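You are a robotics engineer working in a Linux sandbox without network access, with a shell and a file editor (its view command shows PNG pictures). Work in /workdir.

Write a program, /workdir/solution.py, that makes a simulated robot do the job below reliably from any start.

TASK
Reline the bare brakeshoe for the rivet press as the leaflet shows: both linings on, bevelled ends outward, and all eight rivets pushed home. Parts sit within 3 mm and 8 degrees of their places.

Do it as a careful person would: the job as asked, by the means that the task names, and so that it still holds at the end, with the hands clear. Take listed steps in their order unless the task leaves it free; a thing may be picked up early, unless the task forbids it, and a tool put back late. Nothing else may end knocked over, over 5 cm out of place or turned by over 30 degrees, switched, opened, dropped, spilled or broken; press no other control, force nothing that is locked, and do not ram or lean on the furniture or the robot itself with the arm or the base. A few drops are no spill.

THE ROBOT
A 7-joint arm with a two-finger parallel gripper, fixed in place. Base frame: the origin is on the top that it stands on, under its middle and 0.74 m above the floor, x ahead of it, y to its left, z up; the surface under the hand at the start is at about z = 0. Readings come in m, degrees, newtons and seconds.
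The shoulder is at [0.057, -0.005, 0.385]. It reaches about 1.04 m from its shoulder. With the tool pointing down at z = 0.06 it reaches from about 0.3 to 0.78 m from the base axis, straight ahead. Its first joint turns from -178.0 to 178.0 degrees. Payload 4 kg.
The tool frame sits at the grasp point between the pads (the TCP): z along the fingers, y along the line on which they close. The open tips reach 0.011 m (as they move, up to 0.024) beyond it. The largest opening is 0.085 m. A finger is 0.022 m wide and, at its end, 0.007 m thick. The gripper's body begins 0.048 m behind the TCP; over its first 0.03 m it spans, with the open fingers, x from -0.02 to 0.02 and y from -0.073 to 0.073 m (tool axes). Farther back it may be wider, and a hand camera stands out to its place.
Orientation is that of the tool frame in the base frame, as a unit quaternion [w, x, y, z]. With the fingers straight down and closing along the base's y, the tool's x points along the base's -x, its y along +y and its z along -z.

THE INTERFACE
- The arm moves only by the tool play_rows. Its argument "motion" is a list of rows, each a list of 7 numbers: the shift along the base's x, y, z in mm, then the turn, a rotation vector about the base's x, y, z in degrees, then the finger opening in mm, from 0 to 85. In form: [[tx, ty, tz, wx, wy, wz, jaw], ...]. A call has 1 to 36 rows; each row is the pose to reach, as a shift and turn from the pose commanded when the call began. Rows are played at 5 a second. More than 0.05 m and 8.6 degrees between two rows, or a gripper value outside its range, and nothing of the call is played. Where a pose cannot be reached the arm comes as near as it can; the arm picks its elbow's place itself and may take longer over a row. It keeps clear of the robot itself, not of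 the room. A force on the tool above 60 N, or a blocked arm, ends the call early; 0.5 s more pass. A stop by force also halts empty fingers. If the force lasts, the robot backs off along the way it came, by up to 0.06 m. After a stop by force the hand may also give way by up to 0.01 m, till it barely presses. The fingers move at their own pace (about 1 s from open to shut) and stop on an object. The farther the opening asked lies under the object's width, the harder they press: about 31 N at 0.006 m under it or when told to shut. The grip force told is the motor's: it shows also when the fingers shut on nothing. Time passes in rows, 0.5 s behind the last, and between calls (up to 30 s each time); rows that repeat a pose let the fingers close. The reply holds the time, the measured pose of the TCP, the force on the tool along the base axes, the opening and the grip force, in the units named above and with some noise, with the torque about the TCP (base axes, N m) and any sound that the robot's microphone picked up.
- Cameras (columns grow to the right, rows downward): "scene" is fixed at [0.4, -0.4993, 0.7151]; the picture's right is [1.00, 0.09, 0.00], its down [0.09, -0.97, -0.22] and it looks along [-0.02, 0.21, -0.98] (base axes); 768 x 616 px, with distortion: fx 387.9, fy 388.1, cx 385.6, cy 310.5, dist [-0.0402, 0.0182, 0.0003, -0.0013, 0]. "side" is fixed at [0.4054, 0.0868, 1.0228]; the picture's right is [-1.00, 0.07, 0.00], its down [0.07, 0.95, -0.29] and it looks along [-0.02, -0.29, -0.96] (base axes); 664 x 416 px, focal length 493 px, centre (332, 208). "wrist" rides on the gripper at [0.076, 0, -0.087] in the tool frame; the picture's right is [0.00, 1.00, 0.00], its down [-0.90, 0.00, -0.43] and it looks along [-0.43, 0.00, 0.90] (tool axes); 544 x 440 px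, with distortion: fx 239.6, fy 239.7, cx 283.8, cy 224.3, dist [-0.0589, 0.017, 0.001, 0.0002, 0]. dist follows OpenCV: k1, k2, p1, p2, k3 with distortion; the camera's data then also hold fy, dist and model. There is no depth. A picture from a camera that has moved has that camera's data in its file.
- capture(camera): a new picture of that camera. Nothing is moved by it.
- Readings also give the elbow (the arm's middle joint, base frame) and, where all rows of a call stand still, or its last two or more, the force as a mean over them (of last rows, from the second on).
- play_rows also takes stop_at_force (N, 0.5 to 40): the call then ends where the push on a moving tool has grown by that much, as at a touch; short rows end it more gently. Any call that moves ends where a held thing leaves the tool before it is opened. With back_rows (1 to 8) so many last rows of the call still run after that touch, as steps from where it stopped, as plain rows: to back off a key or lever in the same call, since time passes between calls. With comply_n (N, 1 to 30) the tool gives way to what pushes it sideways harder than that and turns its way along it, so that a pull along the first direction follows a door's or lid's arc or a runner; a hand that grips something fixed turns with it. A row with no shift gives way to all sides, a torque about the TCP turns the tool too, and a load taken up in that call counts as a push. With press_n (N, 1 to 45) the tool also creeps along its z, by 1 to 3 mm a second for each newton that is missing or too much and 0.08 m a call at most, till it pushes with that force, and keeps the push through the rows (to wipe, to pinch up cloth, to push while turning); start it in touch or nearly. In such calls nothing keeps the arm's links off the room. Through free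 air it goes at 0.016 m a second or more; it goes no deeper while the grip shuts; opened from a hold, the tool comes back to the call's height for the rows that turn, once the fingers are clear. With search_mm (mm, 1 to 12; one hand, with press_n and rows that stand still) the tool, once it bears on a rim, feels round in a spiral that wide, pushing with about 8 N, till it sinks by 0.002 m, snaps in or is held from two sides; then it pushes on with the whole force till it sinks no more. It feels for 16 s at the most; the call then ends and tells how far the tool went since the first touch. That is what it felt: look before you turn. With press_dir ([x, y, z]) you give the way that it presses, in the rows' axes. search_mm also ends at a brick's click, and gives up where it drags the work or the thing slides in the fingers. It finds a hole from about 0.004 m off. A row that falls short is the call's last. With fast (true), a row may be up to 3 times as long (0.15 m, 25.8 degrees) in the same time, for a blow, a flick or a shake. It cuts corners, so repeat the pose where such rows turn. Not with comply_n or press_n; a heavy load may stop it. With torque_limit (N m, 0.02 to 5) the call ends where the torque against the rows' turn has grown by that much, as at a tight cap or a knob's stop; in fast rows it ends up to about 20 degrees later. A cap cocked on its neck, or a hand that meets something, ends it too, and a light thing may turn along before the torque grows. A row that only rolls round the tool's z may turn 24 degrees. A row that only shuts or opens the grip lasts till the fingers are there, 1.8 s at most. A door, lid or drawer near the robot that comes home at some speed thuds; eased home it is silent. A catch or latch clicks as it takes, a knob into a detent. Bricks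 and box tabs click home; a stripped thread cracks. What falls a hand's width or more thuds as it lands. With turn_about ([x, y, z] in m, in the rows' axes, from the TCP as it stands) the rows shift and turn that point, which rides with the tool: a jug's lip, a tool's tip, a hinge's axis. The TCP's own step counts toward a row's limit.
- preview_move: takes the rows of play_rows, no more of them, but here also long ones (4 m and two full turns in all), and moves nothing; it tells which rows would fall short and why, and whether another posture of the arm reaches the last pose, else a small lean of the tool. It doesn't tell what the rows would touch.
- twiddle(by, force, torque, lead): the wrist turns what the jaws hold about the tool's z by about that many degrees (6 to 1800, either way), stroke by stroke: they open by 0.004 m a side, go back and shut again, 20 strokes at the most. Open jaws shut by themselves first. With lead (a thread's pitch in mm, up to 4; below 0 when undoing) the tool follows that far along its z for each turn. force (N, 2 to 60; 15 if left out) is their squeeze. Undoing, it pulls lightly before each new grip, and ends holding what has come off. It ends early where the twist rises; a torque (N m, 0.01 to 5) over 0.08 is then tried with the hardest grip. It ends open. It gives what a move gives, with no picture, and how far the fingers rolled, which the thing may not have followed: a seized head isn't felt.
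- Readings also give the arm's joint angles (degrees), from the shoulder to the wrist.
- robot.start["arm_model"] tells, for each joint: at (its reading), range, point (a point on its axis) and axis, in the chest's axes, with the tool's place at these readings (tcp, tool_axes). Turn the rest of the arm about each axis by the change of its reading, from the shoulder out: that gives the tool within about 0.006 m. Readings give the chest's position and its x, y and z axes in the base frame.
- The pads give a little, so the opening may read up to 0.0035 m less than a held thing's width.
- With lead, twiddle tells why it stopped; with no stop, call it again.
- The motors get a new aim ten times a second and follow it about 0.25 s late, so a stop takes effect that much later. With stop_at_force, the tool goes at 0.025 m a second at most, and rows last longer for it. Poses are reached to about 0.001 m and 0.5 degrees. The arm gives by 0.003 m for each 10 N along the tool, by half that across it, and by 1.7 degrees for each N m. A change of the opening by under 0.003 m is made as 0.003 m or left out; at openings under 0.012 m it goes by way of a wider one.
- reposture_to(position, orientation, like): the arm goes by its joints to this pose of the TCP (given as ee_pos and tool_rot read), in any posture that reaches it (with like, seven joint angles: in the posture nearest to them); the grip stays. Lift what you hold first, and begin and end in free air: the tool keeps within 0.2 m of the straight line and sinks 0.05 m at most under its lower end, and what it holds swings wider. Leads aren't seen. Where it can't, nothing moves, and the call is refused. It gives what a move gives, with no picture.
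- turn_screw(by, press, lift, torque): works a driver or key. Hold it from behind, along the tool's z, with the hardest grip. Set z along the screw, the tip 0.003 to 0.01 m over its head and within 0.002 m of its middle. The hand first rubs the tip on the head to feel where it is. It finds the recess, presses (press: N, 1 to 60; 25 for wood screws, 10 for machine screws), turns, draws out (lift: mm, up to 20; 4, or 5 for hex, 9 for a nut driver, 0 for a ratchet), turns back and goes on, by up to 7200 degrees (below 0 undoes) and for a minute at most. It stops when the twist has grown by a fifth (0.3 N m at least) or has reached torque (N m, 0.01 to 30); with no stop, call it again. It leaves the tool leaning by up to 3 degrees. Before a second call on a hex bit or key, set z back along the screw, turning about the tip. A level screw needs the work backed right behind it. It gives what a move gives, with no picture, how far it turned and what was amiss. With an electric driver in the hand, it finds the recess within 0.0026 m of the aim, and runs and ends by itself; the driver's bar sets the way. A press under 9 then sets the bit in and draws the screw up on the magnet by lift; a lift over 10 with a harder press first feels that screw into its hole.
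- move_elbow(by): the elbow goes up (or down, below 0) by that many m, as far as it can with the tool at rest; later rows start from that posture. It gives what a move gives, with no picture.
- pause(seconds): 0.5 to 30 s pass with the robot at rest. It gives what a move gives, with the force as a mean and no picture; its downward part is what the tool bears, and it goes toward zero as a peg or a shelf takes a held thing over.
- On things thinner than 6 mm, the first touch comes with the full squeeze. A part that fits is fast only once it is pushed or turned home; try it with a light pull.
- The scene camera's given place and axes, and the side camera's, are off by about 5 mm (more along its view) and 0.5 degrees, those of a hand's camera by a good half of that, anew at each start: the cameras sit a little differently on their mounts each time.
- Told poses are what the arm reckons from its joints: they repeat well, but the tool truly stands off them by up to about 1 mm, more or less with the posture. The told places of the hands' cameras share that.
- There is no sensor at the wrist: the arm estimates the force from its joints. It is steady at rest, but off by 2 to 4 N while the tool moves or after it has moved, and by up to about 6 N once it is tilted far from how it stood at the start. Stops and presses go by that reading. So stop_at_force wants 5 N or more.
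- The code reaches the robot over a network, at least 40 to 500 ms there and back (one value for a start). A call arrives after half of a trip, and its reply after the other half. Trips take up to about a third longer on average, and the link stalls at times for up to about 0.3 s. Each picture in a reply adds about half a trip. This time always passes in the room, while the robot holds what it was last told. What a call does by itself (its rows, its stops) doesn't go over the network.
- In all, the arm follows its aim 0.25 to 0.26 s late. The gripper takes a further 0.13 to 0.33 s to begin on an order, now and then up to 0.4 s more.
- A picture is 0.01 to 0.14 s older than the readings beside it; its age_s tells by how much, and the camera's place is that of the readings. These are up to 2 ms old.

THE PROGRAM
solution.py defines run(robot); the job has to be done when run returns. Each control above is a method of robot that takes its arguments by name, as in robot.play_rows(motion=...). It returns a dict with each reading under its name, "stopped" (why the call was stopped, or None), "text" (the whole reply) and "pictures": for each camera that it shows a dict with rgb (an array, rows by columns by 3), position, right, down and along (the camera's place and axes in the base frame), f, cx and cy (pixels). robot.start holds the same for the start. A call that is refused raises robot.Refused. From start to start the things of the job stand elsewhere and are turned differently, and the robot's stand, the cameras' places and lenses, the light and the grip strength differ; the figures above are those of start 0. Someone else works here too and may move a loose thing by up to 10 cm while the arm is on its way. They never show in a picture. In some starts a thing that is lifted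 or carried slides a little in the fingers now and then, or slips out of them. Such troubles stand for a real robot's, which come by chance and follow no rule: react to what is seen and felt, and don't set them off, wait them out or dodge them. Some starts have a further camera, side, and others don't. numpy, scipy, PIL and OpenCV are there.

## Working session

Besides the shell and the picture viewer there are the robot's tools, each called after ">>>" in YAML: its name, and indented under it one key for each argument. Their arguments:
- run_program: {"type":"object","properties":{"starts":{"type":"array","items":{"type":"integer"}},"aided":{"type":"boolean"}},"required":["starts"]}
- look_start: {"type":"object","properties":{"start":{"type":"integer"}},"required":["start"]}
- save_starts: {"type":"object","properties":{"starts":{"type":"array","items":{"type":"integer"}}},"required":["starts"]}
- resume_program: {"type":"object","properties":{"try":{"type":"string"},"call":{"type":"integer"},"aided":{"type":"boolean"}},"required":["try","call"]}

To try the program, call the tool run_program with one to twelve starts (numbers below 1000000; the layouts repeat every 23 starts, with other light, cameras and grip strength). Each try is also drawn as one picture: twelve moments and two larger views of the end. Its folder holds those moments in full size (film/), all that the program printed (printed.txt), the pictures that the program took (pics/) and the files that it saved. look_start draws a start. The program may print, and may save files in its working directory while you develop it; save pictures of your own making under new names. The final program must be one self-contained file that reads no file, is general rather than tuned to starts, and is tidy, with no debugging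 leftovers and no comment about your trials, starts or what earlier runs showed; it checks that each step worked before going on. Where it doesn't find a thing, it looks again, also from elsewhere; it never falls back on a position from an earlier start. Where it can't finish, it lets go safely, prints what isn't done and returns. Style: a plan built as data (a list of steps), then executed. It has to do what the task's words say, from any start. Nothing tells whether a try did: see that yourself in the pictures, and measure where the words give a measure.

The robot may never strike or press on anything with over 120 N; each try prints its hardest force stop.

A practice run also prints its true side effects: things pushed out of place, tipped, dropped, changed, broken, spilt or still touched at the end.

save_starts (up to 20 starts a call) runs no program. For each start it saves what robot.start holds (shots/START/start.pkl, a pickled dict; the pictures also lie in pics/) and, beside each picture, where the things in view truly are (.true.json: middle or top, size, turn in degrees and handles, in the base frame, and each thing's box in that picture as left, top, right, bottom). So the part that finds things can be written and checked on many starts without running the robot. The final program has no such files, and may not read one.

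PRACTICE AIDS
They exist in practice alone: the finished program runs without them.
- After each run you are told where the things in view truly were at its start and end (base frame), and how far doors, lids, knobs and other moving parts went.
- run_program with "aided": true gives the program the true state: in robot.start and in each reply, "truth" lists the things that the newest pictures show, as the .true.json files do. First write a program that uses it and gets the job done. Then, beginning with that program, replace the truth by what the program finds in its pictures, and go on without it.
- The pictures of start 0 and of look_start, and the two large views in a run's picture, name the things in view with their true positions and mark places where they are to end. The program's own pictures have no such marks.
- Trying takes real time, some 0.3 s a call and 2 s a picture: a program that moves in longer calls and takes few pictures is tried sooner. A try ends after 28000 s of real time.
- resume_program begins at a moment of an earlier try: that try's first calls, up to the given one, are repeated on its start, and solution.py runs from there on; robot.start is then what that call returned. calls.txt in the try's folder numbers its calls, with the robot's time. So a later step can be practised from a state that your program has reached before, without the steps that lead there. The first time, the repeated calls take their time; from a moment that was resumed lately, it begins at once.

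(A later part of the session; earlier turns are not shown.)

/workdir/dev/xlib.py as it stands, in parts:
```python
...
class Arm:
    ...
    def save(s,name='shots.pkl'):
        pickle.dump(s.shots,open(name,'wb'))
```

```bash
cd /workdir && cat src/60_bench.py
```

```text
# ---------------------------------------------------------------- the loose parts

@dataclass
class Grip:
    """How a part sits in the hand. A rough grip only serves to move it to where it can be taken well."""
    pose: np.ndarray
    width: float
    drawback: float
    rough: bool = False
    on_floor: bool = False
    play: float = 11

    @property
    def opening(self):
        return self.width + self.play

    def tool(self, part_pose):
        return part_pose @ inv(self.pose)


def between_pads(width, lean, across, depth):
    """A pose in the tool's frame: leaning about the closing line, off the pads' middle, over their lower corner."""
    behind = (depth - PAD_HALF * sin(abs(lean)) + across * sin(lean)) / cos(lean)
    return shift(across, 0, tip_reach(width) - behind) @ turn(y=180 + lean)


def spun(pose):
    return [pose @ turn(z=spin) for spin in range(0, 360, 12)]


def steady(poses):
    return [(pose, pose) for pose in poses]


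class Lining:
    name, width = "lining", 2 * HALF_WIDTH
    body = np.array([at(along_lining(*place)) for place in
                     cloud(np.linspace(-LINING_ARC, LINING_ARC, 17), np.linspace(-HALF_WIDTH, HALF_WIDTH, 8))])
    hull = np.r_[body * (1.03, 1.08, 1), body * (1, 1.08, 1) - 10 * UP]

    def __init__(self, pose):
        self.pose = pose

    def alike(self):
        return [self.pose]

    def grips(self):
        return self.face_grips() if face_up(self.pose) else self.back_grips()

    def face_grips(self):
        """Across its width. In a good grip the pads end short of its inner face, so that they miss the shoe."""
        for lean, spin in itertools.product(range(-36, 37, 6), (0, 180)):
            for along in (0, -5, 5, -10, 10):
                pose = between_pads(self.width, lean, 0.18 * lean, 7.5) @ turn(z=spin) @ inv(along_lining(along))
                yield Grip(pose, self.width, abs(lean) / 15 + 3 * ramp(lean, 15, 36) + abs(along) / 6)
            for roll in (-10, 10):
                pose = between_pads(self.width, lean, 0.1 * lean, 13) @ turn(x=roll) @ turn(z=spin)
                yield Grip(pose, self.width, abs(lean) / 15 + 2, rough=True)

    def back_grips(self):
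        """Upside down: from beyond one end to turn it over, or from above to move it."""
        holds = [(lean, -15) for lean in (-76, -69, -62, -55)] + list(itertools.product((-15, 0, 15), (0, -15, 15)))
        for (lean, along), spin, roll in itertools.product(holds, (0, 180), (0, -10, 10)):
            pads = between_pads(self.width, lean, 0, 7 + abs(lean) / 15 + abs(roll) / 2) @ turn(x=roll)
            pose = pads @ OTHER_FACE @ along_lining(along) @ turn(z=spin)
            yield Grip(pose, self.width, abs(roll) / 4 + abs(along) / 10, rough=True)

    def stops(self, spots):
        """Poses at which it may be let go for a new grip, each with the pose at which it will then rest."""
        flat = [spot @ shift(z=LINING_RISE) @ turn(z=yaw) for spot in spots for yaw in (0, 180)]
        if face_up(self.pose):
            return steady(flat)
        toppling = [(pose @ shift(64, 0, 51) @ turn(y=72), pose) for pose in flat]
        return toppling + steady(spot @ turn(x=180) for spot in spots)

    def refit(self, view, tint, guess):
        """Its pose by a picture from close by, and whether that shows it."""
        pose, support = fit_lining([view], guess, (4, 4, 2, 2, 2, 3))
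        return pose, support > LINING_SEEN

    def refit_held(self, view, tint, guess):
        """The same in the fingers, where it may have slid or swung."""
        fits = []
        for slide, lean in itertools.product((0, -7, 7, -14, 14), (0, -8, 8, -16, 16, -24, 24)):
            start = guess @ turn(y=lean) @ shift(x=slide)
            fits.append(fit_lining([view], start, (5, 1, 3, 2, 8, 1), (8, 6, 4, 3, 2, 1.5)))
            if fits[-1][1] > 0.78:
                break
        pose, support = best_of(fits)
        return pose, support > LINING_SEEN


class Rivet:
    name, width, length = "rivet", 2 * HEAD_RADIUS, HEAD_HALF + SHANK_END
    body = hull = np.vstack(RIVET_HULLS)[::3]

    def __init__(self, pose):
        self.tilt = angle_between(axis(pose), UP)
        self.stands, self.lies = self.tilt < 45, 45 <= self.tilt < 135
        self.pose = shift(*at(pose)) @ turn(z=bearing(axis(pose))) @ turn(y=self.tilt) if self.lies else pose

    def alike(self):
        return [self.pose] if self.lies else spun(self.pose)

    def grips(self):
        """Across its head, best with the shank leaning into the camera's view; by the shank if it is head down."""
        if self.stands:
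            for lean, drawback in ((22, 0), (16, 0.4), (28, 0.4), (34, 1), (40, 2), (8, 3), (0, 5)):
                pose = between_pads(self.width, lean, min(0.25 * lean, 6), 5.5 + lean / 30)
                yield Grip(pose, self.width, drawback, rough=self.tilt > 15)
        elif self.lies:
            for (pose, width, drawback), spin, play in itertools.product(self.floor_holds(), (0, 180), (11, 6)):
                yield Grip(turn(z=spin) @ pose @ turn(y=self.tilt), width, drawback + spin / 90 + (11 - play) / 2,
                           rough=True, on_floor=True, play=play)
        else:
            for lean in (-40, -25, 0, 25, 40):
                pose = between_pads(2 * SHANK_RADIUS, lean, 0, 9) @ turn(y=180) @ shift(z=13)
                yield Grip(pose, 2 * SHANK_RADIUS, 0, rough=True)

    def floor_holds(self):
        """Pose, width and drawback for a rivet on its side: across its head or shank, from end to end, or askew."""
        depth, shank = HEAD_RADIUS - 0.5, 2 * SHANK_RADIUS
        for lean, across in [(lean, 7 * np.sign(lean)) for lean in (-45, -38, -30, -15, 0, 15, 30)] + [(0, -7), (0, 7)]:
            yield between_pads(self.width, lean, across, depth), self.width, abs(across) / 10
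            end_to_end = between_pads(self.length, lean, across, depth) @ turn(z=90) @ shift(x=10)
            yield end_to_end, self.length, 5 + abs(lean) / 15
        for lean, overlap in itertools.product((0, -10), (9, 15)):
            yield between_pads(shank, lean, -PAD_HALF, depth) @ shift(x=SHANK_END - overlap), shank, 4 - overlap / 10
        pad_corners = (-50, -9), (-25, -9), (-8, 9), (0, -9), (0, 9), (8, -9), (25, 9)
        for (lean, across), skew, way in itertools.product(pad_corners, range(20, 90, 15), (-1, 1)):
            askew = between_pads(self.length, lean, across, depth) @ turn(z=way * skew) @ shift(x=9)
            yield askew, self.length * sin(skew) + 8 * cos(skew), 8

    def stops(self, spots):
        """As for a lining: on its end if possible, else so that it comes to lie."""
        on_side = [lying(at(spot), bearing(spot[:3, 0]) + yaw) for spot in spots for yaw in (0, 180)]
        if self.stands or self.lies:
            return steady([standing(at(spot)) for spot in spots] + on_side)
        toppling = [(pose @ turn(y=30), pose) for pose in on_side]
        return toppling + steady(head_down(at(spot)) for spot in spots)

    def refit(self, view, tint, guess):
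        """Its pose by a picture from close by, and whether that shows it."""
        slack = (0.1, 4, 4, 10, 0.1, 0) if self.lies else (4, 4, 0.05, 0, 0, 0)
        pose, _, support = fit_rivet([Brass(view, tint)], guess, slack)
        return pose, support > 0.35

    def refit_held(self, view, tint, guess):
        """The same in the fingers, where it may have slid. One that has swung counts as lost: its lean is too unsure.

        The head's top mirrors the light, so it is left out where enough else is in view.
        """
        pose, slant = guess, angle_between(axis(guess), at(view.camera) - at(guess))
        for _ in range(2):
            topless = view.without([carry(pose, RIVET_TOP)])
            brass = Brass(topless, tint, glints=False) if slant > 28 else Brass(view, tint)
            pose, _, support = fit_rivet([brass], guess, (3, 1, 0, 2, 0, 0))
        free = fit_rivet([brass], guess, (3, 1, 0, 2, 5, 0))[0]
        swung = slant < 66 and angle_between(axis(free), axis(guess)) > 11
        return pose, support > 0.4 and not swung


def same(part, other):
    return part.name == other.name and near(part.pose, other.pose, 0.9 * part.width)


def tip_corners(gap):
    return cloud((-PAD_HALF, PAD_HALF), (-gap / 2, gap / 2), (tip_reach(gap),))


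def protrusion(grip):
    """How far a held rivet's end stands out beyond the finger tips."""
    return SHANK_END + carry(inv(grip.pose), tip_corners(grip.width))[:, 2].min()


# ---------------------------------------------------------------- keeping clear

def hand_boxes(gap):
    """The hand as boxes in the tool's frame: low corner, high corner, the margin wanted round it."""
    tip, half = tip_reach(gap), gap / 2
    links = max(half + 31, 56)
    boxes = [(-20, -links, -62, 20, links, tip - 37, 4),
             (-20, -70, -100, 20, 70, -62, 5),
             (-42, -42, -200, 42, 42, -80, 10),
             (-70, -70, -400, 70, 70, -200, 20),
             (40, -22, -130, 103, 22, -76, 8),
             (-68, -25, -135, -35, 25, -85, 8),
             (0, -48, -178, 80, 48, -135, 10)]
    for thickness, low, high, margin in ((7.5, tip - 15, tip, 0), (14, tip - 38, tip - 15, 1)):
        boxes += [(-PAD_HALF, y, low, PAD_HALF, y + thickness, high, margin) for y in (half, -half - thickness)]
    return np.array(boxes)


def pedestal_points():
    """The plate that the robot stands on, its first link and the camera mast."""
    plate = cloud(np.linspace(-120, 120, 13), np.linspace(-120, 225, 19), (104,))
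    posts = [cylinder(radius, z, z + 30, 12) + (x, y, 0)
             for x, y, radius in ((SHOULDER[0], 0, 55), (-50, 160, 45)) for z in range(110, 440, 60)]
    return np.vstack([plate] + posts)


SHOE_HULLS = [carry(SHOE_AXIS, on_arc(*cloud((SHOE_RADIUS - 4, LINING_RADIUS + 2), (angle, angle + 12), (-29, 29)).T))
              for angle in range(-48, 48, 12)]
MOUTH_HULL = cylinder(BORE_RADIUS + 1.5, -1, 0)
SHOE_BACK = carry(SHOE_AXIS, on_arc(LINING_RADIUS - 3, *grid(np.arange(-40, 40, 0.7), np.arange(-30, 31, 2)).T))


def rim_points(xs, ys, z):
    return np.r_[cloud(np.arange(*xs, 5), ys, (z,)), cloud(xs, np.arange(ys[1], ys[0], -5), (z,))]


def fixture_points():
    """The lined shoe, the rivet holders, the cradle's chocks and its rim and the board's, in the board's frame."""
    shoe = carry(SHOE_AXIS, on_arc(LINING_RADIUS, *cloud(np.linspace(-54, 54, 45), np.linspace(-22, 22, 5)).T))
    holders = [ring + circle_edge(RING_RADIUS, 12)[:, :3] for ring in RINGS]
    rims = [rim_points((-x, x), (-y, y), z) for x, y, z in
            ((CRADLE_X + 8.5, 18, CHOCK_TOP), (18, CRADLE_Y + 8.5, CHOCK_TOP), (CRADLE_X, CRADLE_Y, CRADLE_TOP))]
    return np.vstack([shoe] + holders + rims + [rim_points((-BOARD_X, BOARD_X), BOARD_Y, BOARD_TOP)])


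def fence_points():
    """Behind the leaflet's top and beyond the bench's far corner the room is unknown, so the hand keeps out."""
    heights = np.arange(20, 700, 40)
    return np.r_[cloud(np.arange(-470, 800, 30), (380,), heights), cloud((-470,), np.arange(200, 380, 30), heights)]


def floor_height(points):
    """The height of the table, board or cradle plate under points of the board's frame."""
    x, y = abs(points[..., 0]), points[..., 1]
    on_board = (x < BOARD_X) & (y > BOARD_Y[0]) & (y < BOARD_Y[1])
    return np.where((x < CRADLE_X) & (abs(y) < CRADLE_Y), CRADLE_TOP, BOARD_TOP * on_board)


def floor_grid(centre, span):
    steps = np.arange(-span, span + 1, 2.0)
    places = grid(centre[0] + steps, centre[1] + steps)
    return np.dstack([places, floor_height(places)])


def lifted(tool, height):
    """The pose raised as steeply as it can be without moving along the closing line."""
    closing = tool[:3, 1]
    return shift(*unit(UP - closing * closing[2]) * height) @ tool


CUBE = cloud((0, 1), (0, 1), (0, 1))


@dataclass
class Move:
    """How to take a part, and where to put it down if it needs a new grip on its way."""
    cost: float
    part: object
    grip: Grip
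    tool: np.ndarray
    stop: object = None


def cheapest(moves):
    return min((move for move in moves if move and move.cost < np.inf), key=lambda move: move.cost, default=None)


class Space:
    """The room that the hand has among the things on the bench, and the choice of poses in it."""

    def __init__(self, board, things, failed, heading):
        self.board, self.failed, self.heading = board, failed, heading
        self.things = np.vstack([np.empty((0, 3))] + things)
        self.points = np.vstack([pedestal_points(), carry(board, np.r_[fixture_points(), fence_points()]), self.things])

    def room(self, tool, boxes):
        """The room that each box has beyond its margin."""
        local = carry(inv(tool), self.points)
        local = local[(abs(local[:, :2]) < 140).all(1)].T
        low, high = boxes[:, :3], boxes[:, 3:6]
        beyond = np.maximum(low[..., None] - local, local - high[..., None])
        room = (np.sqrt((np.maximum(beyond, 0) ** 2).sum(1)) + np.minimum(beyond.max(1), 0)).min(1, initial=50)
        corners = carry(inv(self.board) @ tool, low[:, None] + (high - low)[:, None] * CUBE)
        return np.minimum(room, (corners[..., 2] - floor_height(corners)).min(1) + FLOOR_DOUBT) - boxes[:, 6]

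    def effort(self, tools):
        """What speaks against these poses: strain, lean, a long turn, and having failed there before."""
        failures = sum(near(tools[0], pose, 45, 22) for pose in self.failed)
        lean, twist = angle_between(axis(tools[0]), -UP), abs(winding(tools[0]) - self.heading)
        return max(map(strain, tools)) + lean / 40 + twist / 200 + 2 * failures ** 2

    def easiest(self, choices, gap):
        """The cost and the value of the best choice. Each is a drawback, the poses that it needs and a value."""
        boxes, best = hand_boxes(gap), (np.inf, None)
        costs = [drawback + self.effort(tools) for drawback, tools, _ in choices]
        for cost, (_, tools, value) in sorted(zip(costs, choices), key=lambda pair: pair[0]):
            if cost >= best[0]:
                break
            room = np.min([self.room(tool, boxes) for tool in tools], 0)
            cost += 2 * (ramp(-room, -12, 0) ** 2).sum()
            if room.min() > 0 and cost < best[0]:
                best = cost, value
        return best

    def picks(self, part):
        """For each grip that is not far worse than the best, the easiest way to take the part with it."""
        moves = []
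        for grip in sorted(part.grips(), key=lambda grip: grip.drawback):
            if moves and grip.drawback > cheapest(moves).cost + 5:
                break
            choices = [(grip.drawback, (tool, lifted(tool, STANDOFF)), tool) for tool in map(grip.tool, part.alike())]
            cost, tool = self.easiest(choices, grip.opening)
            if tool is not None:
                moves.append(Move(cost, part, grip, tool))
        return moves

    def placing(self, grip, targets):
        """The cost of bringing a held part to the easiest of these poses, and that pose."""
        choices = [(0, (tool, lifted(tool, STANDOFF)), tool @ grip.pose) for tool in map(grip.tool, targets)]
        return self.easiest(choices, grip.opening)

    def free_spots(self, part):
        """Empty places on the board between the shoe and the leaflet."""
        spots = [self.board @ shift(x, 112, BOARD_TOP) for x in (0, -70, 70, -140, 140)]
        size = norm(part.body).max() + 20
        return [spot for spot in spots if norm((self.things - at(spot))[:, :2]).min(initial=size) >= min(size, 75)]

    def plan(self, part, goal, stops):
        """The first move on a part's way, with at most so many stops. The goal gives the end poses that suit a grip."""
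        picks = self.picks(part)

        def towards(targets):
            return cheapest(replace(pick, cost=pick.cost + self.placing(pick.grip, targets(pick.grip))[0])
                            for pick in picks)

        def by_way_of(poses):
            stop, resting = map(type(part), poses)
            first = towards(lambda grip: stop.alike())
            onward = first and self.plan(resting, goal, stops - 1)
            return onward and replace(first, cost=first.cost + onward.cost + 5, stop=stop)

        detours = map(by_way_of, part.stops(self.free_spots(part)) if stops else [])
        return towards(goal) or cheapest(itertools.islice(filter(None, detours), 2))

    def viewpoint(self, mount, target, distance, side, slant, heading=None):
        """A pose from which the wrist camera sees a point, as nearly as may be from this bearing and slant."""
        wished = turn(z=side) @ turn(y=slant)
        for stray in (0, 12, 25, 40):
            choices, ways = [], range(0, 360, 60 if stray else 360)
            for way, spin, pitch in itertools.product(ways, range(0, 360, 20), (0, 10, 20)):
                back = axis(wished @ turn(z=way) @ turn(y=stray))
                tool = turn(z=spin) @ POINT_DOWN
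                tool = turn(*swing(axis(tool @ mount @ turn(x=pitch)), -back)) @ tool
                tool = shift(*(target + back * distance - at(tool @ mount))) @ tool
                astray = 0 if heading is None else abs(wrap(spin - heading))
                choices.append((astray / 20 + abs(pitch - 10) / 40, (tool, shift(z=-15) @ tool), tool))
            tool = self.easiest(choices, WIDE_OPEN)[1]
            if tool is not None:
                return tool
        return None
```

```bash
cd /workdir && cat src/*.py | cmp - solution.py && cmp solution.py runs/049_start159/solution.py && echo same
```

```text
same
```

>>> run_program:
  starts: [171,172,173,174,175,176,177,178,179,180,181,182]

```text
start 171: the program ran to its end; ended at 636 s after 352 calls; force stops 0; side effects: none; picture: runs/054_start171/film.png
truly, at the start (base frame, m): brake lining middle [0.235, 0.683, 0.022], turned -33.0 degrees; lining rivet middle [0.418, 0.591, 0.024], turned 111.0 degrees; lining rivet middle [0.417, 0.635, 0.024], turned 109.0 degrees; lining rivet middle [0.424, 0.689, 0.024], turned 71.0 degrees; lining rivet middle [0.413, 0.558, 0.024], turned -64.0 degrees; brake lining middle [0.21, 0.06, 0.023], turned 95.0 degrees; lining rivet middle [0.365, -0.04, 0.012], turned -55.0 degrees; lining rivet middle [0.436, 0.094, 0.024], turned 48.0 degrees; lining rivet middle [0.332, -0.036, 0.012], turned -60.0 degrees; lining rivet middle [0.275, 0.072, 0.024], turned 48.0 degrees; lining leaflet middle [0.56, 0.363, 0.133], turned -90.0 degrees
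truly, at the end (base frame, m): brake lining middle [0.264, 0.393, 0.081], turned 90.0 degrees; lining rivet middle [0.28, 0.363, 0.088], turned 102.0 degrees; lining rivet middle [0.25, 0.363, 0.088], turned 102.0 degrees; lining rivet middle [0.25, 0.42, 0.065], turned 51.0 degrees; lining rivet middle [0.28, 0.42, 0.065], turned -76.0 degrees; brake lining middle [0.266, 0.267, 0.081], turned -90.0 degrees; lining rivet middle [0.28, 0.241, 0.064], turned -76.0 degrees; lining rivet middle [0.28, 0.297, 0.088], turned 79.0 degrees; lining rivet middle [0.25, 0.297, 0.088], turned -72.0 degrees; lining rivet middle [0.25, 0.241, 0.064], turned 29.0 degrees; lining leaflet middle [0.56, 0.363, 0.133], turned -90.0 degrees
lay lining left: the lining is not where it was
The shoe is relined.

start 172: the program ran to its end; ended at 610 s after 324 calls; force stops 0; side effects: none; picture: runs/054_start172/film.png
truly, at the start (base frame, m): brake lining middle [0.557, 0.324, 0.017], turned 104.0 degrees; lining rivet middle [0.622, 0.165, 0.024], turned -55.0 degrees; lining rivet middle [0.701, 0.063, 0.012], turned 28.0 degrees; lining rivet middle [0.713, 0.161, 0.024], turned -78.0 degrees; lining rivet middle [0.66, 0.171, 0.024], turned -112.0 degrees; brake lining middle [0.173, -0.131, 0.023], turned -128.0 degrees; lining rivet middle [0.235, -0.28, 0.024], turned 176.0 degrees; lining rivet middle [0.347, -0.271, 0.024], turned -25.0 degrees; lining rivet middle [0.118, -0.244, 0.012], turned -26.0 degrees; lining rivet middle [0.273, -0.339, 0.024], turned -58.0 degrees; lining leaflet middle [0.591, -0.21, 0.133], turned -136.0 degrees; lining board middle [0.414, -0.018, 0.011], turned -135.0 degrees; bare brakeshoe middle [0.385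, 0.011, 0.054], turned -135.0 degrees
truly, at the end (base frame, m): brake lining middle [0.43, 0.056, 0.081], turned 45.0 degrees; lining rivet middle [0.419, 0.023, 0.088], turned -32.0 degrees; lining rivet middle [0.438, 0.084, 0.064], turned 30.0 degrees; lining rivet middle [0.459, 0.063, 0.064], turned -98.0 degrees; lining rivet middle [0.398, 0.044, 0.088], turned -77.0 degrees; brake lining middle [0.341, -0.034, 0.081], turned -135.0 degrees; lining rivet middle [0.333, -0.063, 0.064], turned 58.0 degrees; lining rivet middle [0.373, -0.023, 0.088], turned -56.0 degrees; lining rivet middle [0.352, -0.002, 0.088], turned -32.0 degrees; lining rivet middle [0.312, -0.042, 0.064], turned -74.0 degrees; lining leaflet middle [0.591, -0.21, 0.133], turned -136.0 degrees; lining board middle [0.414, -0.018, 0.011], turned -135.0 degrees; bare brakeshoe middle [0.385, 0.011, 0.054], turned -135.0 degrees
insert rivet 1 right: the rivet is not where it was
The shoe is relined.

start 173: the program ran to its end; ended at 1209 s after 546 calls; force stops 0; side effects: none; picture: runs/054_start173/film.png
truly, at the start (base frame, m): brake lining middle [0.153, 0.561, 0.017], turned 117.0 degrees; lining rivet middle [0.379, 0.602, 0.024], turned 141.0 degrees; lining rivet middle [0.272, 0.603, 0.024], turned -152.0 degrees; lining rivet middle [0.357, 0.651, 0.005], turned 169.0 degrees; lining rivet middle [0.334, 0.603, 0.024], turned 145.0 degrees; brake lining middle [0.23, 0.016, 0.023], turned -90.0 degrees; lining rivet middle [0.405, 0.039, 0.024], turned -47.0 degrees; lining rivet middle [0.335, 0.021, 0.024], turned 158.0 degrees; lining rivet middle [0.404, -0.057, 0.024], turned 146.0 degrees; lining rivet middle [0.331, -0.07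, 0.024], turned -178.0 degrees; bare brakeshoe middle [0.265, 0.28, 0.054], turned -90.0 degrees
truly, at the end (base frame, m): brake lining middle [0.266, 0.343, 0.081], turned 90.0 degrees; lining rivet middle [0.25, 0.313, 0.088], turned 169.0 degrees; lining rivet middle [0.28, 0.313, 0.088], turned 165.0 degrees; lining rivet middle [0.25, 0.37, 0.064], turned 103.0 degrees; lining rivet middle [0.28, 0.37, 0.064], turned -151.0 degrees; brake lining middle [0.265, 0.217, 0.081], turned -90.0 degrees; lining rivet middle [0.28, 0.248, 0.088], turned -33.0 degrees; lining rivet middle [0.28, 0.191, 0.064], turned -149.0 degrees; lining rivet middle [0.25, 0.191, 0.064], turned -129.0 degrees; lining rivet middle [0.25, 0.248, 0.088], turned 170.0 degrees; bare brakeshoe middle [0.265, 0.28, 0.054], turned -90.0 degrees
insert rivet 1 left: stopped in row 6: the held thing left the tool; the commanded pose is now the measured one
insert rivet 1 left: the rivet is not where it was
insert rivet 2 left: stopped in row 11: the held thing left the tool; the commanded pose is now the measured one
The shoe is relined.

start 174: the program ran to its end; ended at 704 s after 363 calls; force stops 0; side effects: none; picture: runs/054_start174/film.png
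truly, at the start (base frame, m): brake lining middle [0.515, 0.273, 0.017], turned -46.0 degrees; lining rivet middle [0.63, 0.228, 0.024], turned 23.0 degrees; lining rivet middle [0.652, 0.064, 0.024], turned 169.0 degrees; lining rivet middle [0.676, 0.088, 0.024], turned 165.0 degrees; lining rivet middle [0.658, 0.213, 0.024], turned -47.0 degrees; brake lining middle [0.188, -0.135, 0.023], turned 51.0 degrees; lining rivet middle [0.189, -0.274, 0.024], turned 157.0 degrees; lining rivet middle [0.216, -0.296, 0.024], turned -127.0 degrees; lining rivet middle [0.334, -0.286, 0.024], turned 91.0 degrees; lining rivet middle [0.255, -0.309, 0.024], turned -2.0 degrees
truly, at the end (base frame, m): brake lining middle [0.43, 0.055, 0.081], turned 45.0 degrees; lining rivet middle [0.419, 0.023, 0.088], turned 10.0 degrees; lining rivet middle [0.438, 0.085, 0.064], turned 5.0 degrees; lining rivet middle [0.398, 0.044, 0.088], turned 168.0 degrees; lining rivet middle [0.459, 0.063, 0.064], turned -60.0 degrees; brake lining middle [0.341, -0.034, 0.081], turned -135.0 degrees; lining rivet middle [0.333, -0.063, 0.064], turned -148.0 degrees; lining rivet middle [0.352, -0.002, 0.088], turned -124.0 degrees; lining rivet middle [0.373, -0.023, 0.088], turned 117.0 degrees; lining rivet middle [0.312, -0.042, 0.064], turned 84.0 degrees
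insert rivet 1 left: the rivet is not where it was
insert rivet 4 left: stopped in row 5: the held thing left the tool; the commanded pose is now the measured one
The shoe is relined.

start 175: the program ran to its end; ended at 679 s after 365 calls; force stops 0; side effects: none; picture: runs/054_start175/film.png
truly, at the start (base frame, m): brake lining middle [0.144, 0.568, 0.017], turned 9.0 degrees; lining rivet middle [0.276, 0.676, 0.024], turned -119.0 degrees; lining rivet middle [0.435, 0.649, 0.024], turned 167.0 degrees; lining rivet middle [0.344, 0.677, 0.024], turned -139.0 degrees; lining rivet middle [0.389, 0.635, 0.024], turned -122.0 degrees; brake lining middle [0.23, 0.066, 0.023], turned -90.0 degrees; lining rivet middle [0.45, 0.07, 0.012], turned -78.0 degrees; lining rivet middle [0.417, 0.093, 0.024], turned -90.0 degrees; lining rivet middle [0.407, 0.017, 0.024], turned 89.0 degrees; lining rivet middle [0.349, 0.006, 0.024], turned -2.0 degrees; lining leaflet middle [0.575, 0.224, 0.133], turned -89.0 degrees; blue shorts middle [0.296, -0.174, 0.033], its own corners (two of the hem, then the upper outer ends) [[0.287, -0.226, 0.001], [0.404, -0.221, 0.001], [0.418, -0.113, 0.003], [0.269, -0.086, 0.003]], the middle of its top edge [0.374, -0.157, 0.001], 18% lying open; lining board middle [0.305, 0.33, 0.011], turned -90.0 degrees
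truly, at the end (base frame, m): brake lining middle [0.265, 0.393, 0.081], turned 90.0 degrees; lining rivet middle [0.25, 0.363, 0.088], turned -126.0 degrees; lining rivet middle [0.28, 0.363, 0.088], turned 169.0 degrees; lining rivet middle [0.28, 0.42, 0.064], turned -151.0 degrees; lining rivet middle [0.25, 0.42, 0.064], turned 129.0 degrees; brake lining middle [0.265, 0.267, 0.081], turned -90.0 degrees; lining rivet middle [0.28, 0.298, 0.088], turned -124.0 degrees; lining rivet middle [0.25, 0.241, 0.064], turned 61.0 degrees; lining rivet middle [0.25, 0.298, 0.088], turned 32.0 degrees; lining leaflet middle [0.575, 0.224, 0.133], turned -89.0 degrees; blue shorts middle [0.296, -0.174, 0.033], its own corners (two of the hem, then the upper outer ends) [[0.287, -0.226, 0.001], [0.404, -0.221, 0.001], [0.418, -0.113, 0.003], [0.269, -0.086, 0.003]], the middle of its top edge [0.374, -0.157, 0.001], 18% lying open; lining board middle [0.305, 0.33, 0.011], turned -90.0 degrees
insert rivet 2 left: the rivet is not where it was
The shoe is relined.

start 176: the program ran to its end; ended at 502 s after 280 calls; force stops 0; side effects: none; picture: runs/054_start176/film.png
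truly, at the start (base frame, m): brake lining middle [0.196, 0.502, 0.018], turned -167.0 degrees; lining rivet middle [0.388, 0.515, 0.024], turned -157.0 degrees; lining rivet middle [0.451, 0.575, 0.012], turned 121.0 degrees; lining rivet middle [0.406, 0.556, 0.024], turned -143.0 degrees; lining rivet middle [0.326, 0.536, 0.024], turned 106.0 degrees; brake lining middle [0.23, 0.016, 0.023], turned -90.0 degrees; lining rivet middle [0.379, 0.033, 0.024], turned 55.0 degrees; lining rivet middle [0.358, -0.041, 0.024], turned 59.0 degrees; lining rivet middle [0.365, -0.076, 0.024], turned -64.0 degrees; lining rivet middle [0.426, -0.013, 0.024], turned 165.0 degrees; bare brakeshoe middle [0.265, 0.28, 0.054], turned -90.0 degrees; lining board middle [0.305, 0.28, 0.011], turned -90.0 degrees
truly, at the end (base frame, m): brake lining middle [0.265, 0.343, 0.081], turned 90.0 degrees; lining rivet middle [0.28, 0.37, 0.064], turned -171.0 degrees; lining rivet middle [0.25, 0.37, 0.064], turned 150.0 degrees; lining rivet middle [0.25, 0.313, 0.088], turned -123.0 degrees; lining rivet middle [0.28, 0.313, 0.088], turned 78.0 degrees; brake lining middle [0.266, 0.217, 0.081], turned -90.0 degrees; lining rivet middle [0.28, 0.191, 0.065], turned 129.0 degrees; lining rivet middle [0.25, 0.191, 0.065], turned 171.0 degrees; lining rivet middle [0.28, 0.248, 0.088], turned -56.0 degrees; lining rivet middle [0.25, 0.248, 0.088], turned 147.0 degrees; bare brakeshoe middle [0.265, 0.28, 0.054], turned -90.0 degrees; lining board middle [0.305, 0.28, 0.011], turned -90.0 degrees
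The shoe is relined.

start 177: the program ran to its end; ended at 701 s after 379 calls; force stops 0; side effects: none; picture: runs/054_start177/film.png
truly, at the start (base frame, m): brake lining middle [0.133, 0.713, 0.017], turned 162.0 degrees; lining rivet middle [0.307, 0.693, 0.024], turned 127.0 degrees; lining rivet middle [0.4, 0.746, 0.012], turned 139.0 degrees; lining rivet middle [0.231, 0.711, 0.024], turned -113.0 degrees; lining rivet middle [0.233, 0.68, 0.024], turned -155.0 degrees; brake lining middle [0.18, 0.166, 0.023], turned -90.0 degrees; lining rivet middle [0.377, 0.104, 0.024], turned -155.0 degrees; lining rivet middle [0.306, 0.065, 0.012], turned -130.0 degrees; lining rivet middle [0.33, 0.168, 0.024], turned -103.0 degrees; lining rivet middle [0.269, 0.12, 0.024], turned 143.0 degrees; lining leaflet middle [0.53, 0.569, 0.133], turned -90.0 degrees; lining board middle [0.255, 0.43, 0.011], turned -90.0 degrees; bare brakeshoe middle [0.215, 0.43, 0.054], turned -90.0 degrees
truly, at the end (base frame, m): brake lining middle [0.215, 0.493, 0.081], turned 90.0 degrees; lining rivet middle [0.2, 0.463, 0.088], turned 124.0 degrees; lining rivet middle [0.23, 0.463, 0.088], turned -169.0 degrees; lining rivet middle [0.23, 0.52, 0.064], turned -151.0 degrees; lining rivet middle [0.2, 0.52, 0.064], turned -104.0 degrees; brake lining middle [0.216, 0.367, 0.081], turned -90.0 degrees; lining rivet middle [0.2, 0.341, 0.064], turned 151.0 degrees; lining rivet middle [0.23, 0.398, 0.088], turned -78.0 degrees; lining rivet middle [0.2, 0.398, 0.088], turned 147.0 degrees; lining leaflet middle [0.53, 0.569, 0.133], turned -90.0 degrees; lining board middle [0.255, 0.43, 0.011], turned -90.0 degrees; bare brakeshoe middle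 [0.215, 0.43, 0.054], turned -90.0 degrees
insert rivet 2 left: the rivet is not where it was
The shoe is relined.

start 178: the program ran to its end; ended at 518 s after 272 calls; force stops 0; side effects: none; picture: runs/054_start178/film.png
truly, at the start (base frame, m): brake lining middle [0.192, 0.676, 0.017], turned 176.0 degrees; lining rivet middle [0.393, 0.714, 0.024], turned 23.0 degrees; lining rivet middle [0.416, 0.632, 0.024], turned -2.0 degrees; lining rivet middle [0.353, 0.717, 0.024], turned 42.0 degrees; lining rivet middle [0.315, 0.602, 0.024], turned -29.0 degrees; brake lining middle [0.23, 0.116, 0.023], turned -90.0 degrees; lining rivet middle [0.328, 0.065, 0.024], turned -149.0 degrees; lining rivet middle [0.391, 0.096, 0.024], turned -177.0 degrees; lining rivet middle [0.395, 0.156, 0.024], turned -90.0 degrees; lining rivet middle [0.451, 0.099, 0.012], turned -168.0 degrees; bare brakeshoe middle [0.265, 0.38, 0.054], turned -90.0 degrees; lining board middle [0.305, 0.38, 0.011], turned -90.0 degrees
truly, at the end (base frame, m): brake lining middle [0.265, 0.443, 0.081], turned 90.0 degrees; lining rivet middle [0.25, 0.47, 0.064], turned 9.0 degrees; lining rivet middle [0.25, 0.413, 0.088], turned 5.0 degrees; lining rivet middle [0.28, 0.413, 0.088], turned -11.0 degrees; lining rivet middle [0.28, 0.47, 0.064], turned -28.0 degrees; brake lining middle [0.265, 0.317, 0.081], turned -90.0 degrees; lining rivet middle [0.25, 0.29, 0.064], turned 171.0 degrees; lining rivet middle [0.25, 0.347, 0.088], turned -136.0 degrees; lining rivet middle [0.28, 0.348, 0.088], turned -94.0 degrees; lining rivet middle [0.28, 0.291, 0.064], turned 178.0 degrees; bare brakeshoe middle [0.265, 0.38, 0.054], turned -90.0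 degrees; lining board middle [0.305, 0.38, 0.011], turned -90.0 degrees
The shoe is relined.

start 179: the program ran to its end; ended at 508 s after 304 calls; force stops 0; side effects: none; picture: runs/054_start179/film.png
truly, at the start (base frame, m): brake lining middle [0.592, 0.298, 0.017], turned -115.0 degrees; lining rivet middle [0.69, 0.211, 0.024], turned 6.0 degrees; lining rivet middle [0.726, 0.162, 0.024], turned 119.0 degrees; lining rivet middle [0.743, 0.1, 0.012], turned -167.0 degrees; lining rivet middle [0.701, 0.078, 0.024], turned 98.0 degrees; brake lining middle [0.174, -0.152, 0.023], turned -135.0 degrees; lining rivet middle [0.121, -0.228, 0.024], turned 158.0 degrees; lining rivet middle [0.303, -0.232, 0.024], turned 62.0 degrees; lining rivet middle [0.188, -0.25, 0.024], turned -163.0 degrees; lining rivet middle [0.24, -0.339, 0.024], turned 35.0 degrees; bare brakeshoe middle [0.385, 0.011, 0.054], turned -135.0 degrees; lining board middle [0.414, -0.018, 0.011], turned -135.0 degrees
truly, at the end (base frame, m): brake lining middle [0.43, 0.055, 0.081], turned 45.0 degrees; lining rivet middle [0.398, 0.044, 0.088], turned 33.0 degrees; lining rivet middle [0.46, 0.063, 0.064], turned 106.0 degrees; lining rivet middle [0.438, 0.084, 0.064], turned -176.0 degrees; lining rivet middle [0.419, 0.023, 0.088], turned 78.0 degrees; brake lining middle [0.341, -0.034, 0.081], turned -135.0 degrees; lining rivet middle [0.373, -0.023, 0.088], turned 167.0 degrees; lining rivet middle [0.352, -0.002, 0.088], turned 80.0 degrees; lining rivet middle [0.333, -0.064, 0.064], turned -121.0 degrees; lining rivet middle [0.312, -0.042, 0.064], turned 126.0 degrees; bare brakeshoe middle [0.385, 0.011, 0.054], turned -135.0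 degrees; lining board middle [0.414, -0.018, 0.011], turned -135.0 degrees
lay lining right: stopped in row 4: the held thing left the tool; the commanded pose is now the measured one
The shoe is relined.

start 180: the program ran to its end; ended at 1010 s after 561 calls; force stops 0; side effects: none; picture: runs/054_start180/film.png
truly, at the start (base frame, m): brake lining middle [0.255, 0.614, 0.023], turned 37.0 degrees; lining rivet middle [0.296, 0.518, 0.024], turned 67.0 degrees; lining rivet middle [0.328, 0.522, 0.024], turned -5.0 degrees; lining rivet middle [0.458, 0.51, 0.005], turned -101.0 degrees; lining rivet middle [0.407, 0.627, 0.024], turned -179.0 degrees; brake lining middle [0.23, 0.016, 0.023], turned -90.0 degrees; lining rivet middle [0.396, -0.013, 0.024], turned -10.0 degrees; lining rivet middle [0.389, 0.043, 0.024], turned -22.0 degrees; lining rivet middle [0.346, 0.001, 0.024], turned 144.0 degrees; lining rivet middle [0.433, 0.001, 0.024], turned -158.0 degrees; bare brakeshoe middle [0.265, 0.28, 0.054], turned -90.0 degrees; lining board middle [0.305, 0.28, 0.011], turned -90.0 degrees; lining leaflet middle [0.58, 0.28, 0.133], turned -90.0 degrees
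truly, at the end (base frame, m): brake lining middle [0.264, 0.343, 0.081], turned 90.0 degrees; lining rivet middle [0.28, 0.37, 0.064], turned 51.0 degrees; lining rivet middle [0.28, 0.313, 0.088], turned -35.0 degrees; lining rivet middle [0.25, 0.37, 0.064], turned -151.0 degrees; lining rivet middle [0.25, 0.313, 0.088], turned -169.0 degrees; brake lining middle [0.265, 0.217, 0.081], turned -90.0 degrees; lining rivet middle [0.25, 0.191, 0.064], turned 77.0 degrees; lining rivet middle [0.25, 0.248, 0.088], turned -32.0 degrees; lining rivet middle [0.28, 0.191, 0.064], turned 5.0 degrees; lining rivet middle [0.28, 0.248, 0.088], turned -170.0 degrees; bare brakeshoe middle [0.265, 0.28, 0.054], turned -90.0 degrees; lining board middle [0.305, 0.28, 0.011], turned -90.0 degrees; lining leaflet middle [0.58, 0.28, 0.133], turned -90.0 degrees
insert rivet 4 left: stopped in row 11: the held thing left the tool; the commanded pose is now the measured one
insert rivet 4 left: the arm has no way to its goal
insert rivet 4 right: stopped in row 9: the held thing left the tool; the commanded pose is now the measured one
insert rivet 4 right: stopped in row 4: the held thing left the tool; the commanded pose is now the measured one
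The shoe is relined.

start 181: the program ran to its end; ended at 924 s after 446 calls; force stops 0; side effects: none; picture: runs/054_start181/film.png
truly, at the start (base frame, m): brake lining middle [0.165, 0.612, 0.017], turned -35.0 degrees; lining rivet middle [0.389, 0.676, 0.024], turned -128.0 degrees; lining rivet middle [0.28, 0.557, 0.024], turned -63.0 degrees; lining rivet middle [0.356, 0.654, 0.024], turned -147.0 degrees; lining rivet middle [0.322, 0.635, 0.024], turned 38.0 degrees; brake lining middle [0.23, 0.066, 0.023], turned -90.0 degrees; lining rivet middle [0.42, 0.084, 0.024], turned 4.0 degrees; lining rivet middle [0.278, 0.035, 0.024], turned -164.0 degrees; lining rivet middle [0.355, -0.042, 0.005], turned -7.0 degrees; lining rivet middle [0.444, 0.009, 0.024], turned 19.0 degrees; bare brakeshoe middle [0.265, 0.33, 0.054], turned -90.0 degrees; lining board middle [0.305, 0.33, 0.011], turned -90.0 degrees; lining leaflet middle [0.559, 0.292, 0.133], turned -90.0 degrees
truly, at the end (base frame, m): brake lining middle [0.266, 0.393, 0.081], turned 90.0 degrees; lining rivet middle [0.28, 0.42, 0.064], turned -129.0 degrees; lining rivet middle [0.25, 0.363, 0.088], turned -34.0 degrees; lining rivet middle [0.25, 0.42, 0.064], turned -10.0 degrees; lining rivet middle [0.28, 0.363, 0.088], turned -10.0 degrees; brake lining middle [0.266, 0.267, 0.081], turned -90.0 degrees; lining rivet middle [0.28, 0.298, 0.088], turned 6.0 degrees; lining rivet middle [0.25, 0.298, 0.088], turned 169.0 degrees; lining rivet middle [0.28, 0.241, 0.065], turned -53.0 degrees; lining rivet middle [0.25, 0.241, 0.065], turned 9.0 degrees; bare brakeshoe middle [0.265, 0.33, 0.054], turned -90.0 degrees; lining board middle [0.305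, 0.33, 0.011], turned -90.0 degrees; lining leaflet middle [0.559, 0.292, 0.133], turned -90.0 degrees
insert rivet 2 left: the rivet is not where it was
insert rivet 3 left: the rivet did not come up
insert rivet 4 left: stopped in row 17: the held thing left the tool; the commanded pose is now the measured one
The shoe is relined.

start 182: the program ran to its end; ended at 462 s after 276 calls; force stops 0; side effects: none; picture: runs/054_start182/film.png
truly, at the start (base frame, m): brake lining middle [0.167, 0.536, 0.018], turned 51.0 degrees; lining rivet middle [0.407, 0.571, 0.024], turned -22.0 degrees; lining rivet middle [0.302, 0.535, 0.024], turned -171.0 degrees; lining rivet middle [0.436, 0.514, 0.024], turned -148.0 degrees; lining rivet middle [0.315, 0.6, 0.024], turned -153.0 degrees; brake lining middle [0.23, 0.016, 0.023], turned -90.0 degrees; lining rivet middle [0.384, 0.053, 0.024], turned -39.0 degrees; lining rivet middle [0.424, -0.027, 0.024], turned 113.0 degrees; lining rivet middle [0.401, -0.084, 0.012], turned -143.0 degrees; lining rivet middle [0.342, -0.038, 0.024], turned 47.0 degrees; bare brakeshoe middle [0.265, 0.28, 0.054], turned -90.0 degrees; lining board middle [0.305, 0.28, 0.011], turned -90.0 degrees
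truly, at the end (base frame, m): brake lining middle [0.264, 0.343, 0.081], turned 90.0 degrees; lining rivet middle [0.28, 0.37, 0.064], turned -29.0 degrees; lining rivet middle [0.28, 0.313, 0.088], turned -146.0 degrees; lining rivet middle [0.25, 0.313, 0.088], turned -124.0 degrees; lining rivet middle [0.25, 0.37, 0.064], turned -151.0 degrees; brake lining middle [0.266, 0.217, 0.081], turned -90.0 degrees; lining rivet middle [0.25, 0.248, 0.088], turned -56.0 degrees; lining rivet middle [0.28, 0.248, 0.088], turned 101.0 degrees; lining rivet middle [0.28, 0.191, 0.065], turned -128.0 degrees; lining rivet middle [0.25, 0.191, 0.065], turned 151.0 degrees; bare brakeshoe middle [0.265, 0.28, 0.054], turned -90.0 degrees; lining board middle [0.305, 0.28, 0.011], turned -90.0 degrees
The shoe is relined.
```

```bash
cd /workdir && for s in 175 177; do ls runs/054_start$s/pics | grep png | tail -6; grep capture runs/054_start$s/calls.txt | tail -5; done; python3 - <<'E'
import glob
from PIL import Image
M=Image.new('RGB',(544*3,440*2))
for j,s in enumerate((175,177)):
    fs=sorted(glob.glob(f'/workdir/runs/054_start{s}/pics/*wrist*.png'))
    for i,f in enumerate(fs[-5:-2]):
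        M.paste(Image.open(f).convert('RGB').resize((544,440)),(544*i,440*j))
M.save('/workdir/view/end_054.png')
E
```

```text
381_wrist.png
392_wrist.png
395_wrist.png
399_wrist.png
402_wrist.png
406_wrist.png
345 649.6 s capture
348 654.0 s capture
352 661.5 s capture
355 668.0 s capture
358 672.7 s capture
395_wrist.png
406_wrist.png
409_wrist.png
413_wrist.png
416_wrist.png
420_wrist.png
363 673.1 s capture
366 677.5 s capture
370 685.0 s capture
373 691.5 s capture
376 696.1 s capture
```

View /workdir/view/end_054.png

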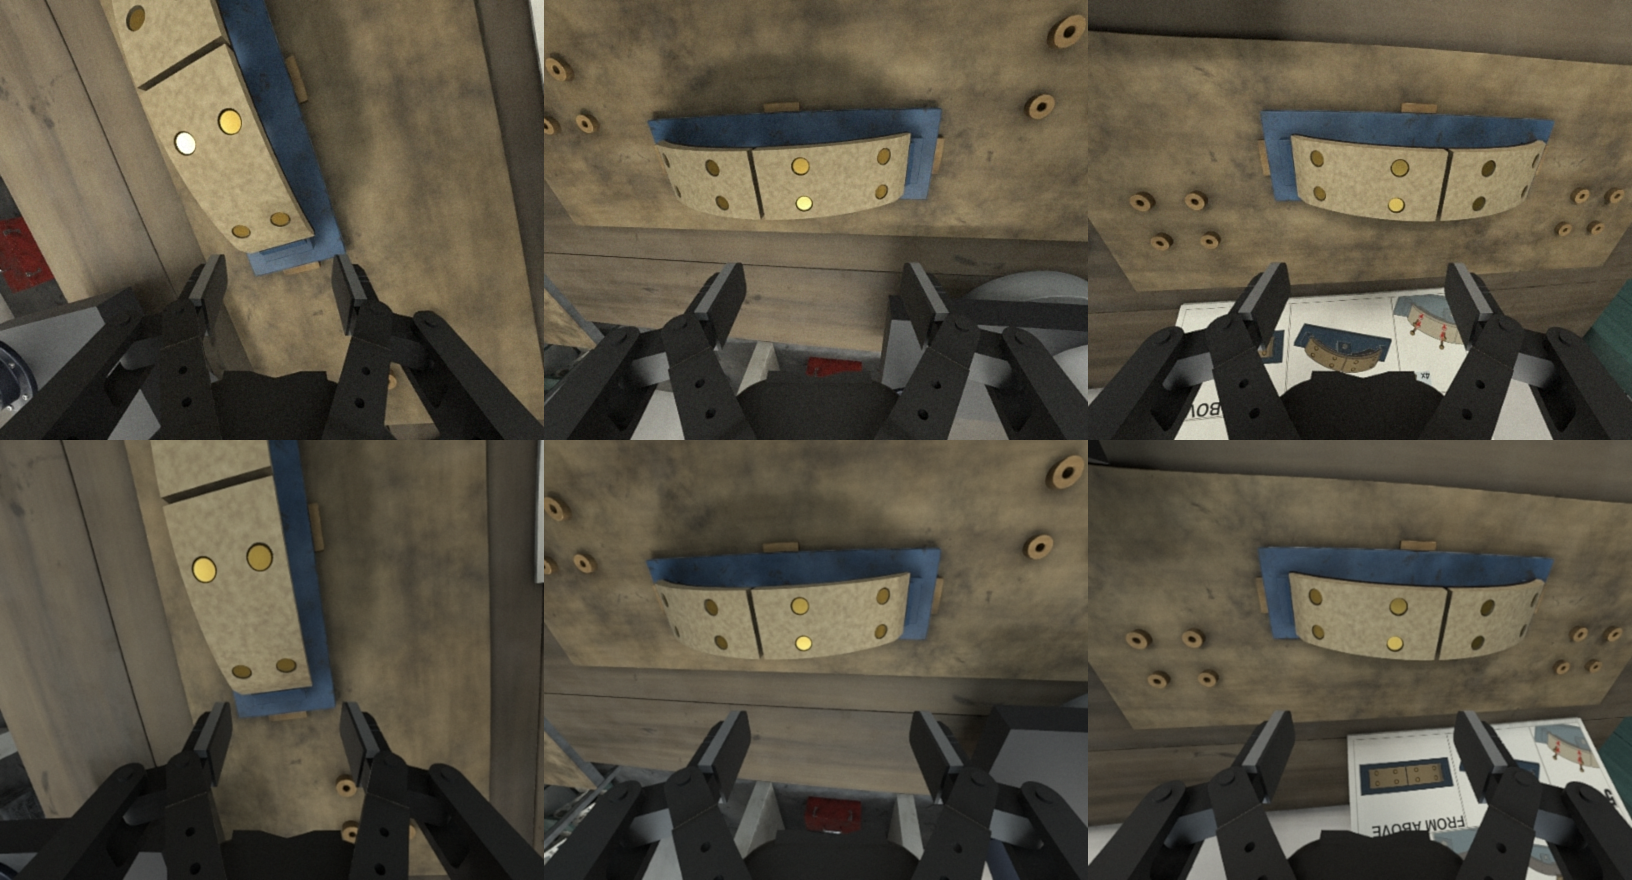

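```bash
cd /workdir && cmp solution.py runs/054_start171/solution.py && cmp solution.py runs/049_start159/solution.py && echo "solution.py is the tried version"; grep -n -E "open\(|pickle|truth|imwrite|\.save\(" solution.py; grep -n "print(" solution.py; P="runs/049_start*/printed.txt runs/054_start*/printed.txt"; cat $P | sed -E 's/^(insert rivet|push rivet|lay lining)[^:]*: /\1: /; s/stopped in row [0-9]+: //' | sort | uniq -c; echo "tries with a slip: $(grep -l 'left the tool' $P | wc -l)"; echo "tries with a re-search: $(grep -l 'not where it was' $P | wc -l)"; rm -rf __pycache__
```

```text
solution.py is the tried version
1840:            print(f"{step}: {setback}")
1848:            print(f"withdraw: {setback}")
1849:    print("Not done: " + ", ".join(map(str, todo)) if todo else "The shoe is relined.")
     24 The shoe is relined.
      1 insert rivet: the arm has no way to its goal
      9 insert rivet: the held thing left the tool; the commanded pose is now the measured one
      1 insert rivet: the rivet did not come up
      1 insert rivet: the rivet is not in the fingers as it should be
      8 insert rivet: the rivet is not where it was
      2 lay lining: the held thing left the tool; the commanded pose is now the measured one
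      4 lay lining: the lining is not where it was
      1 push rivet: the arm fell short
tries with a slip: 8
tries with a re-search: 12
```

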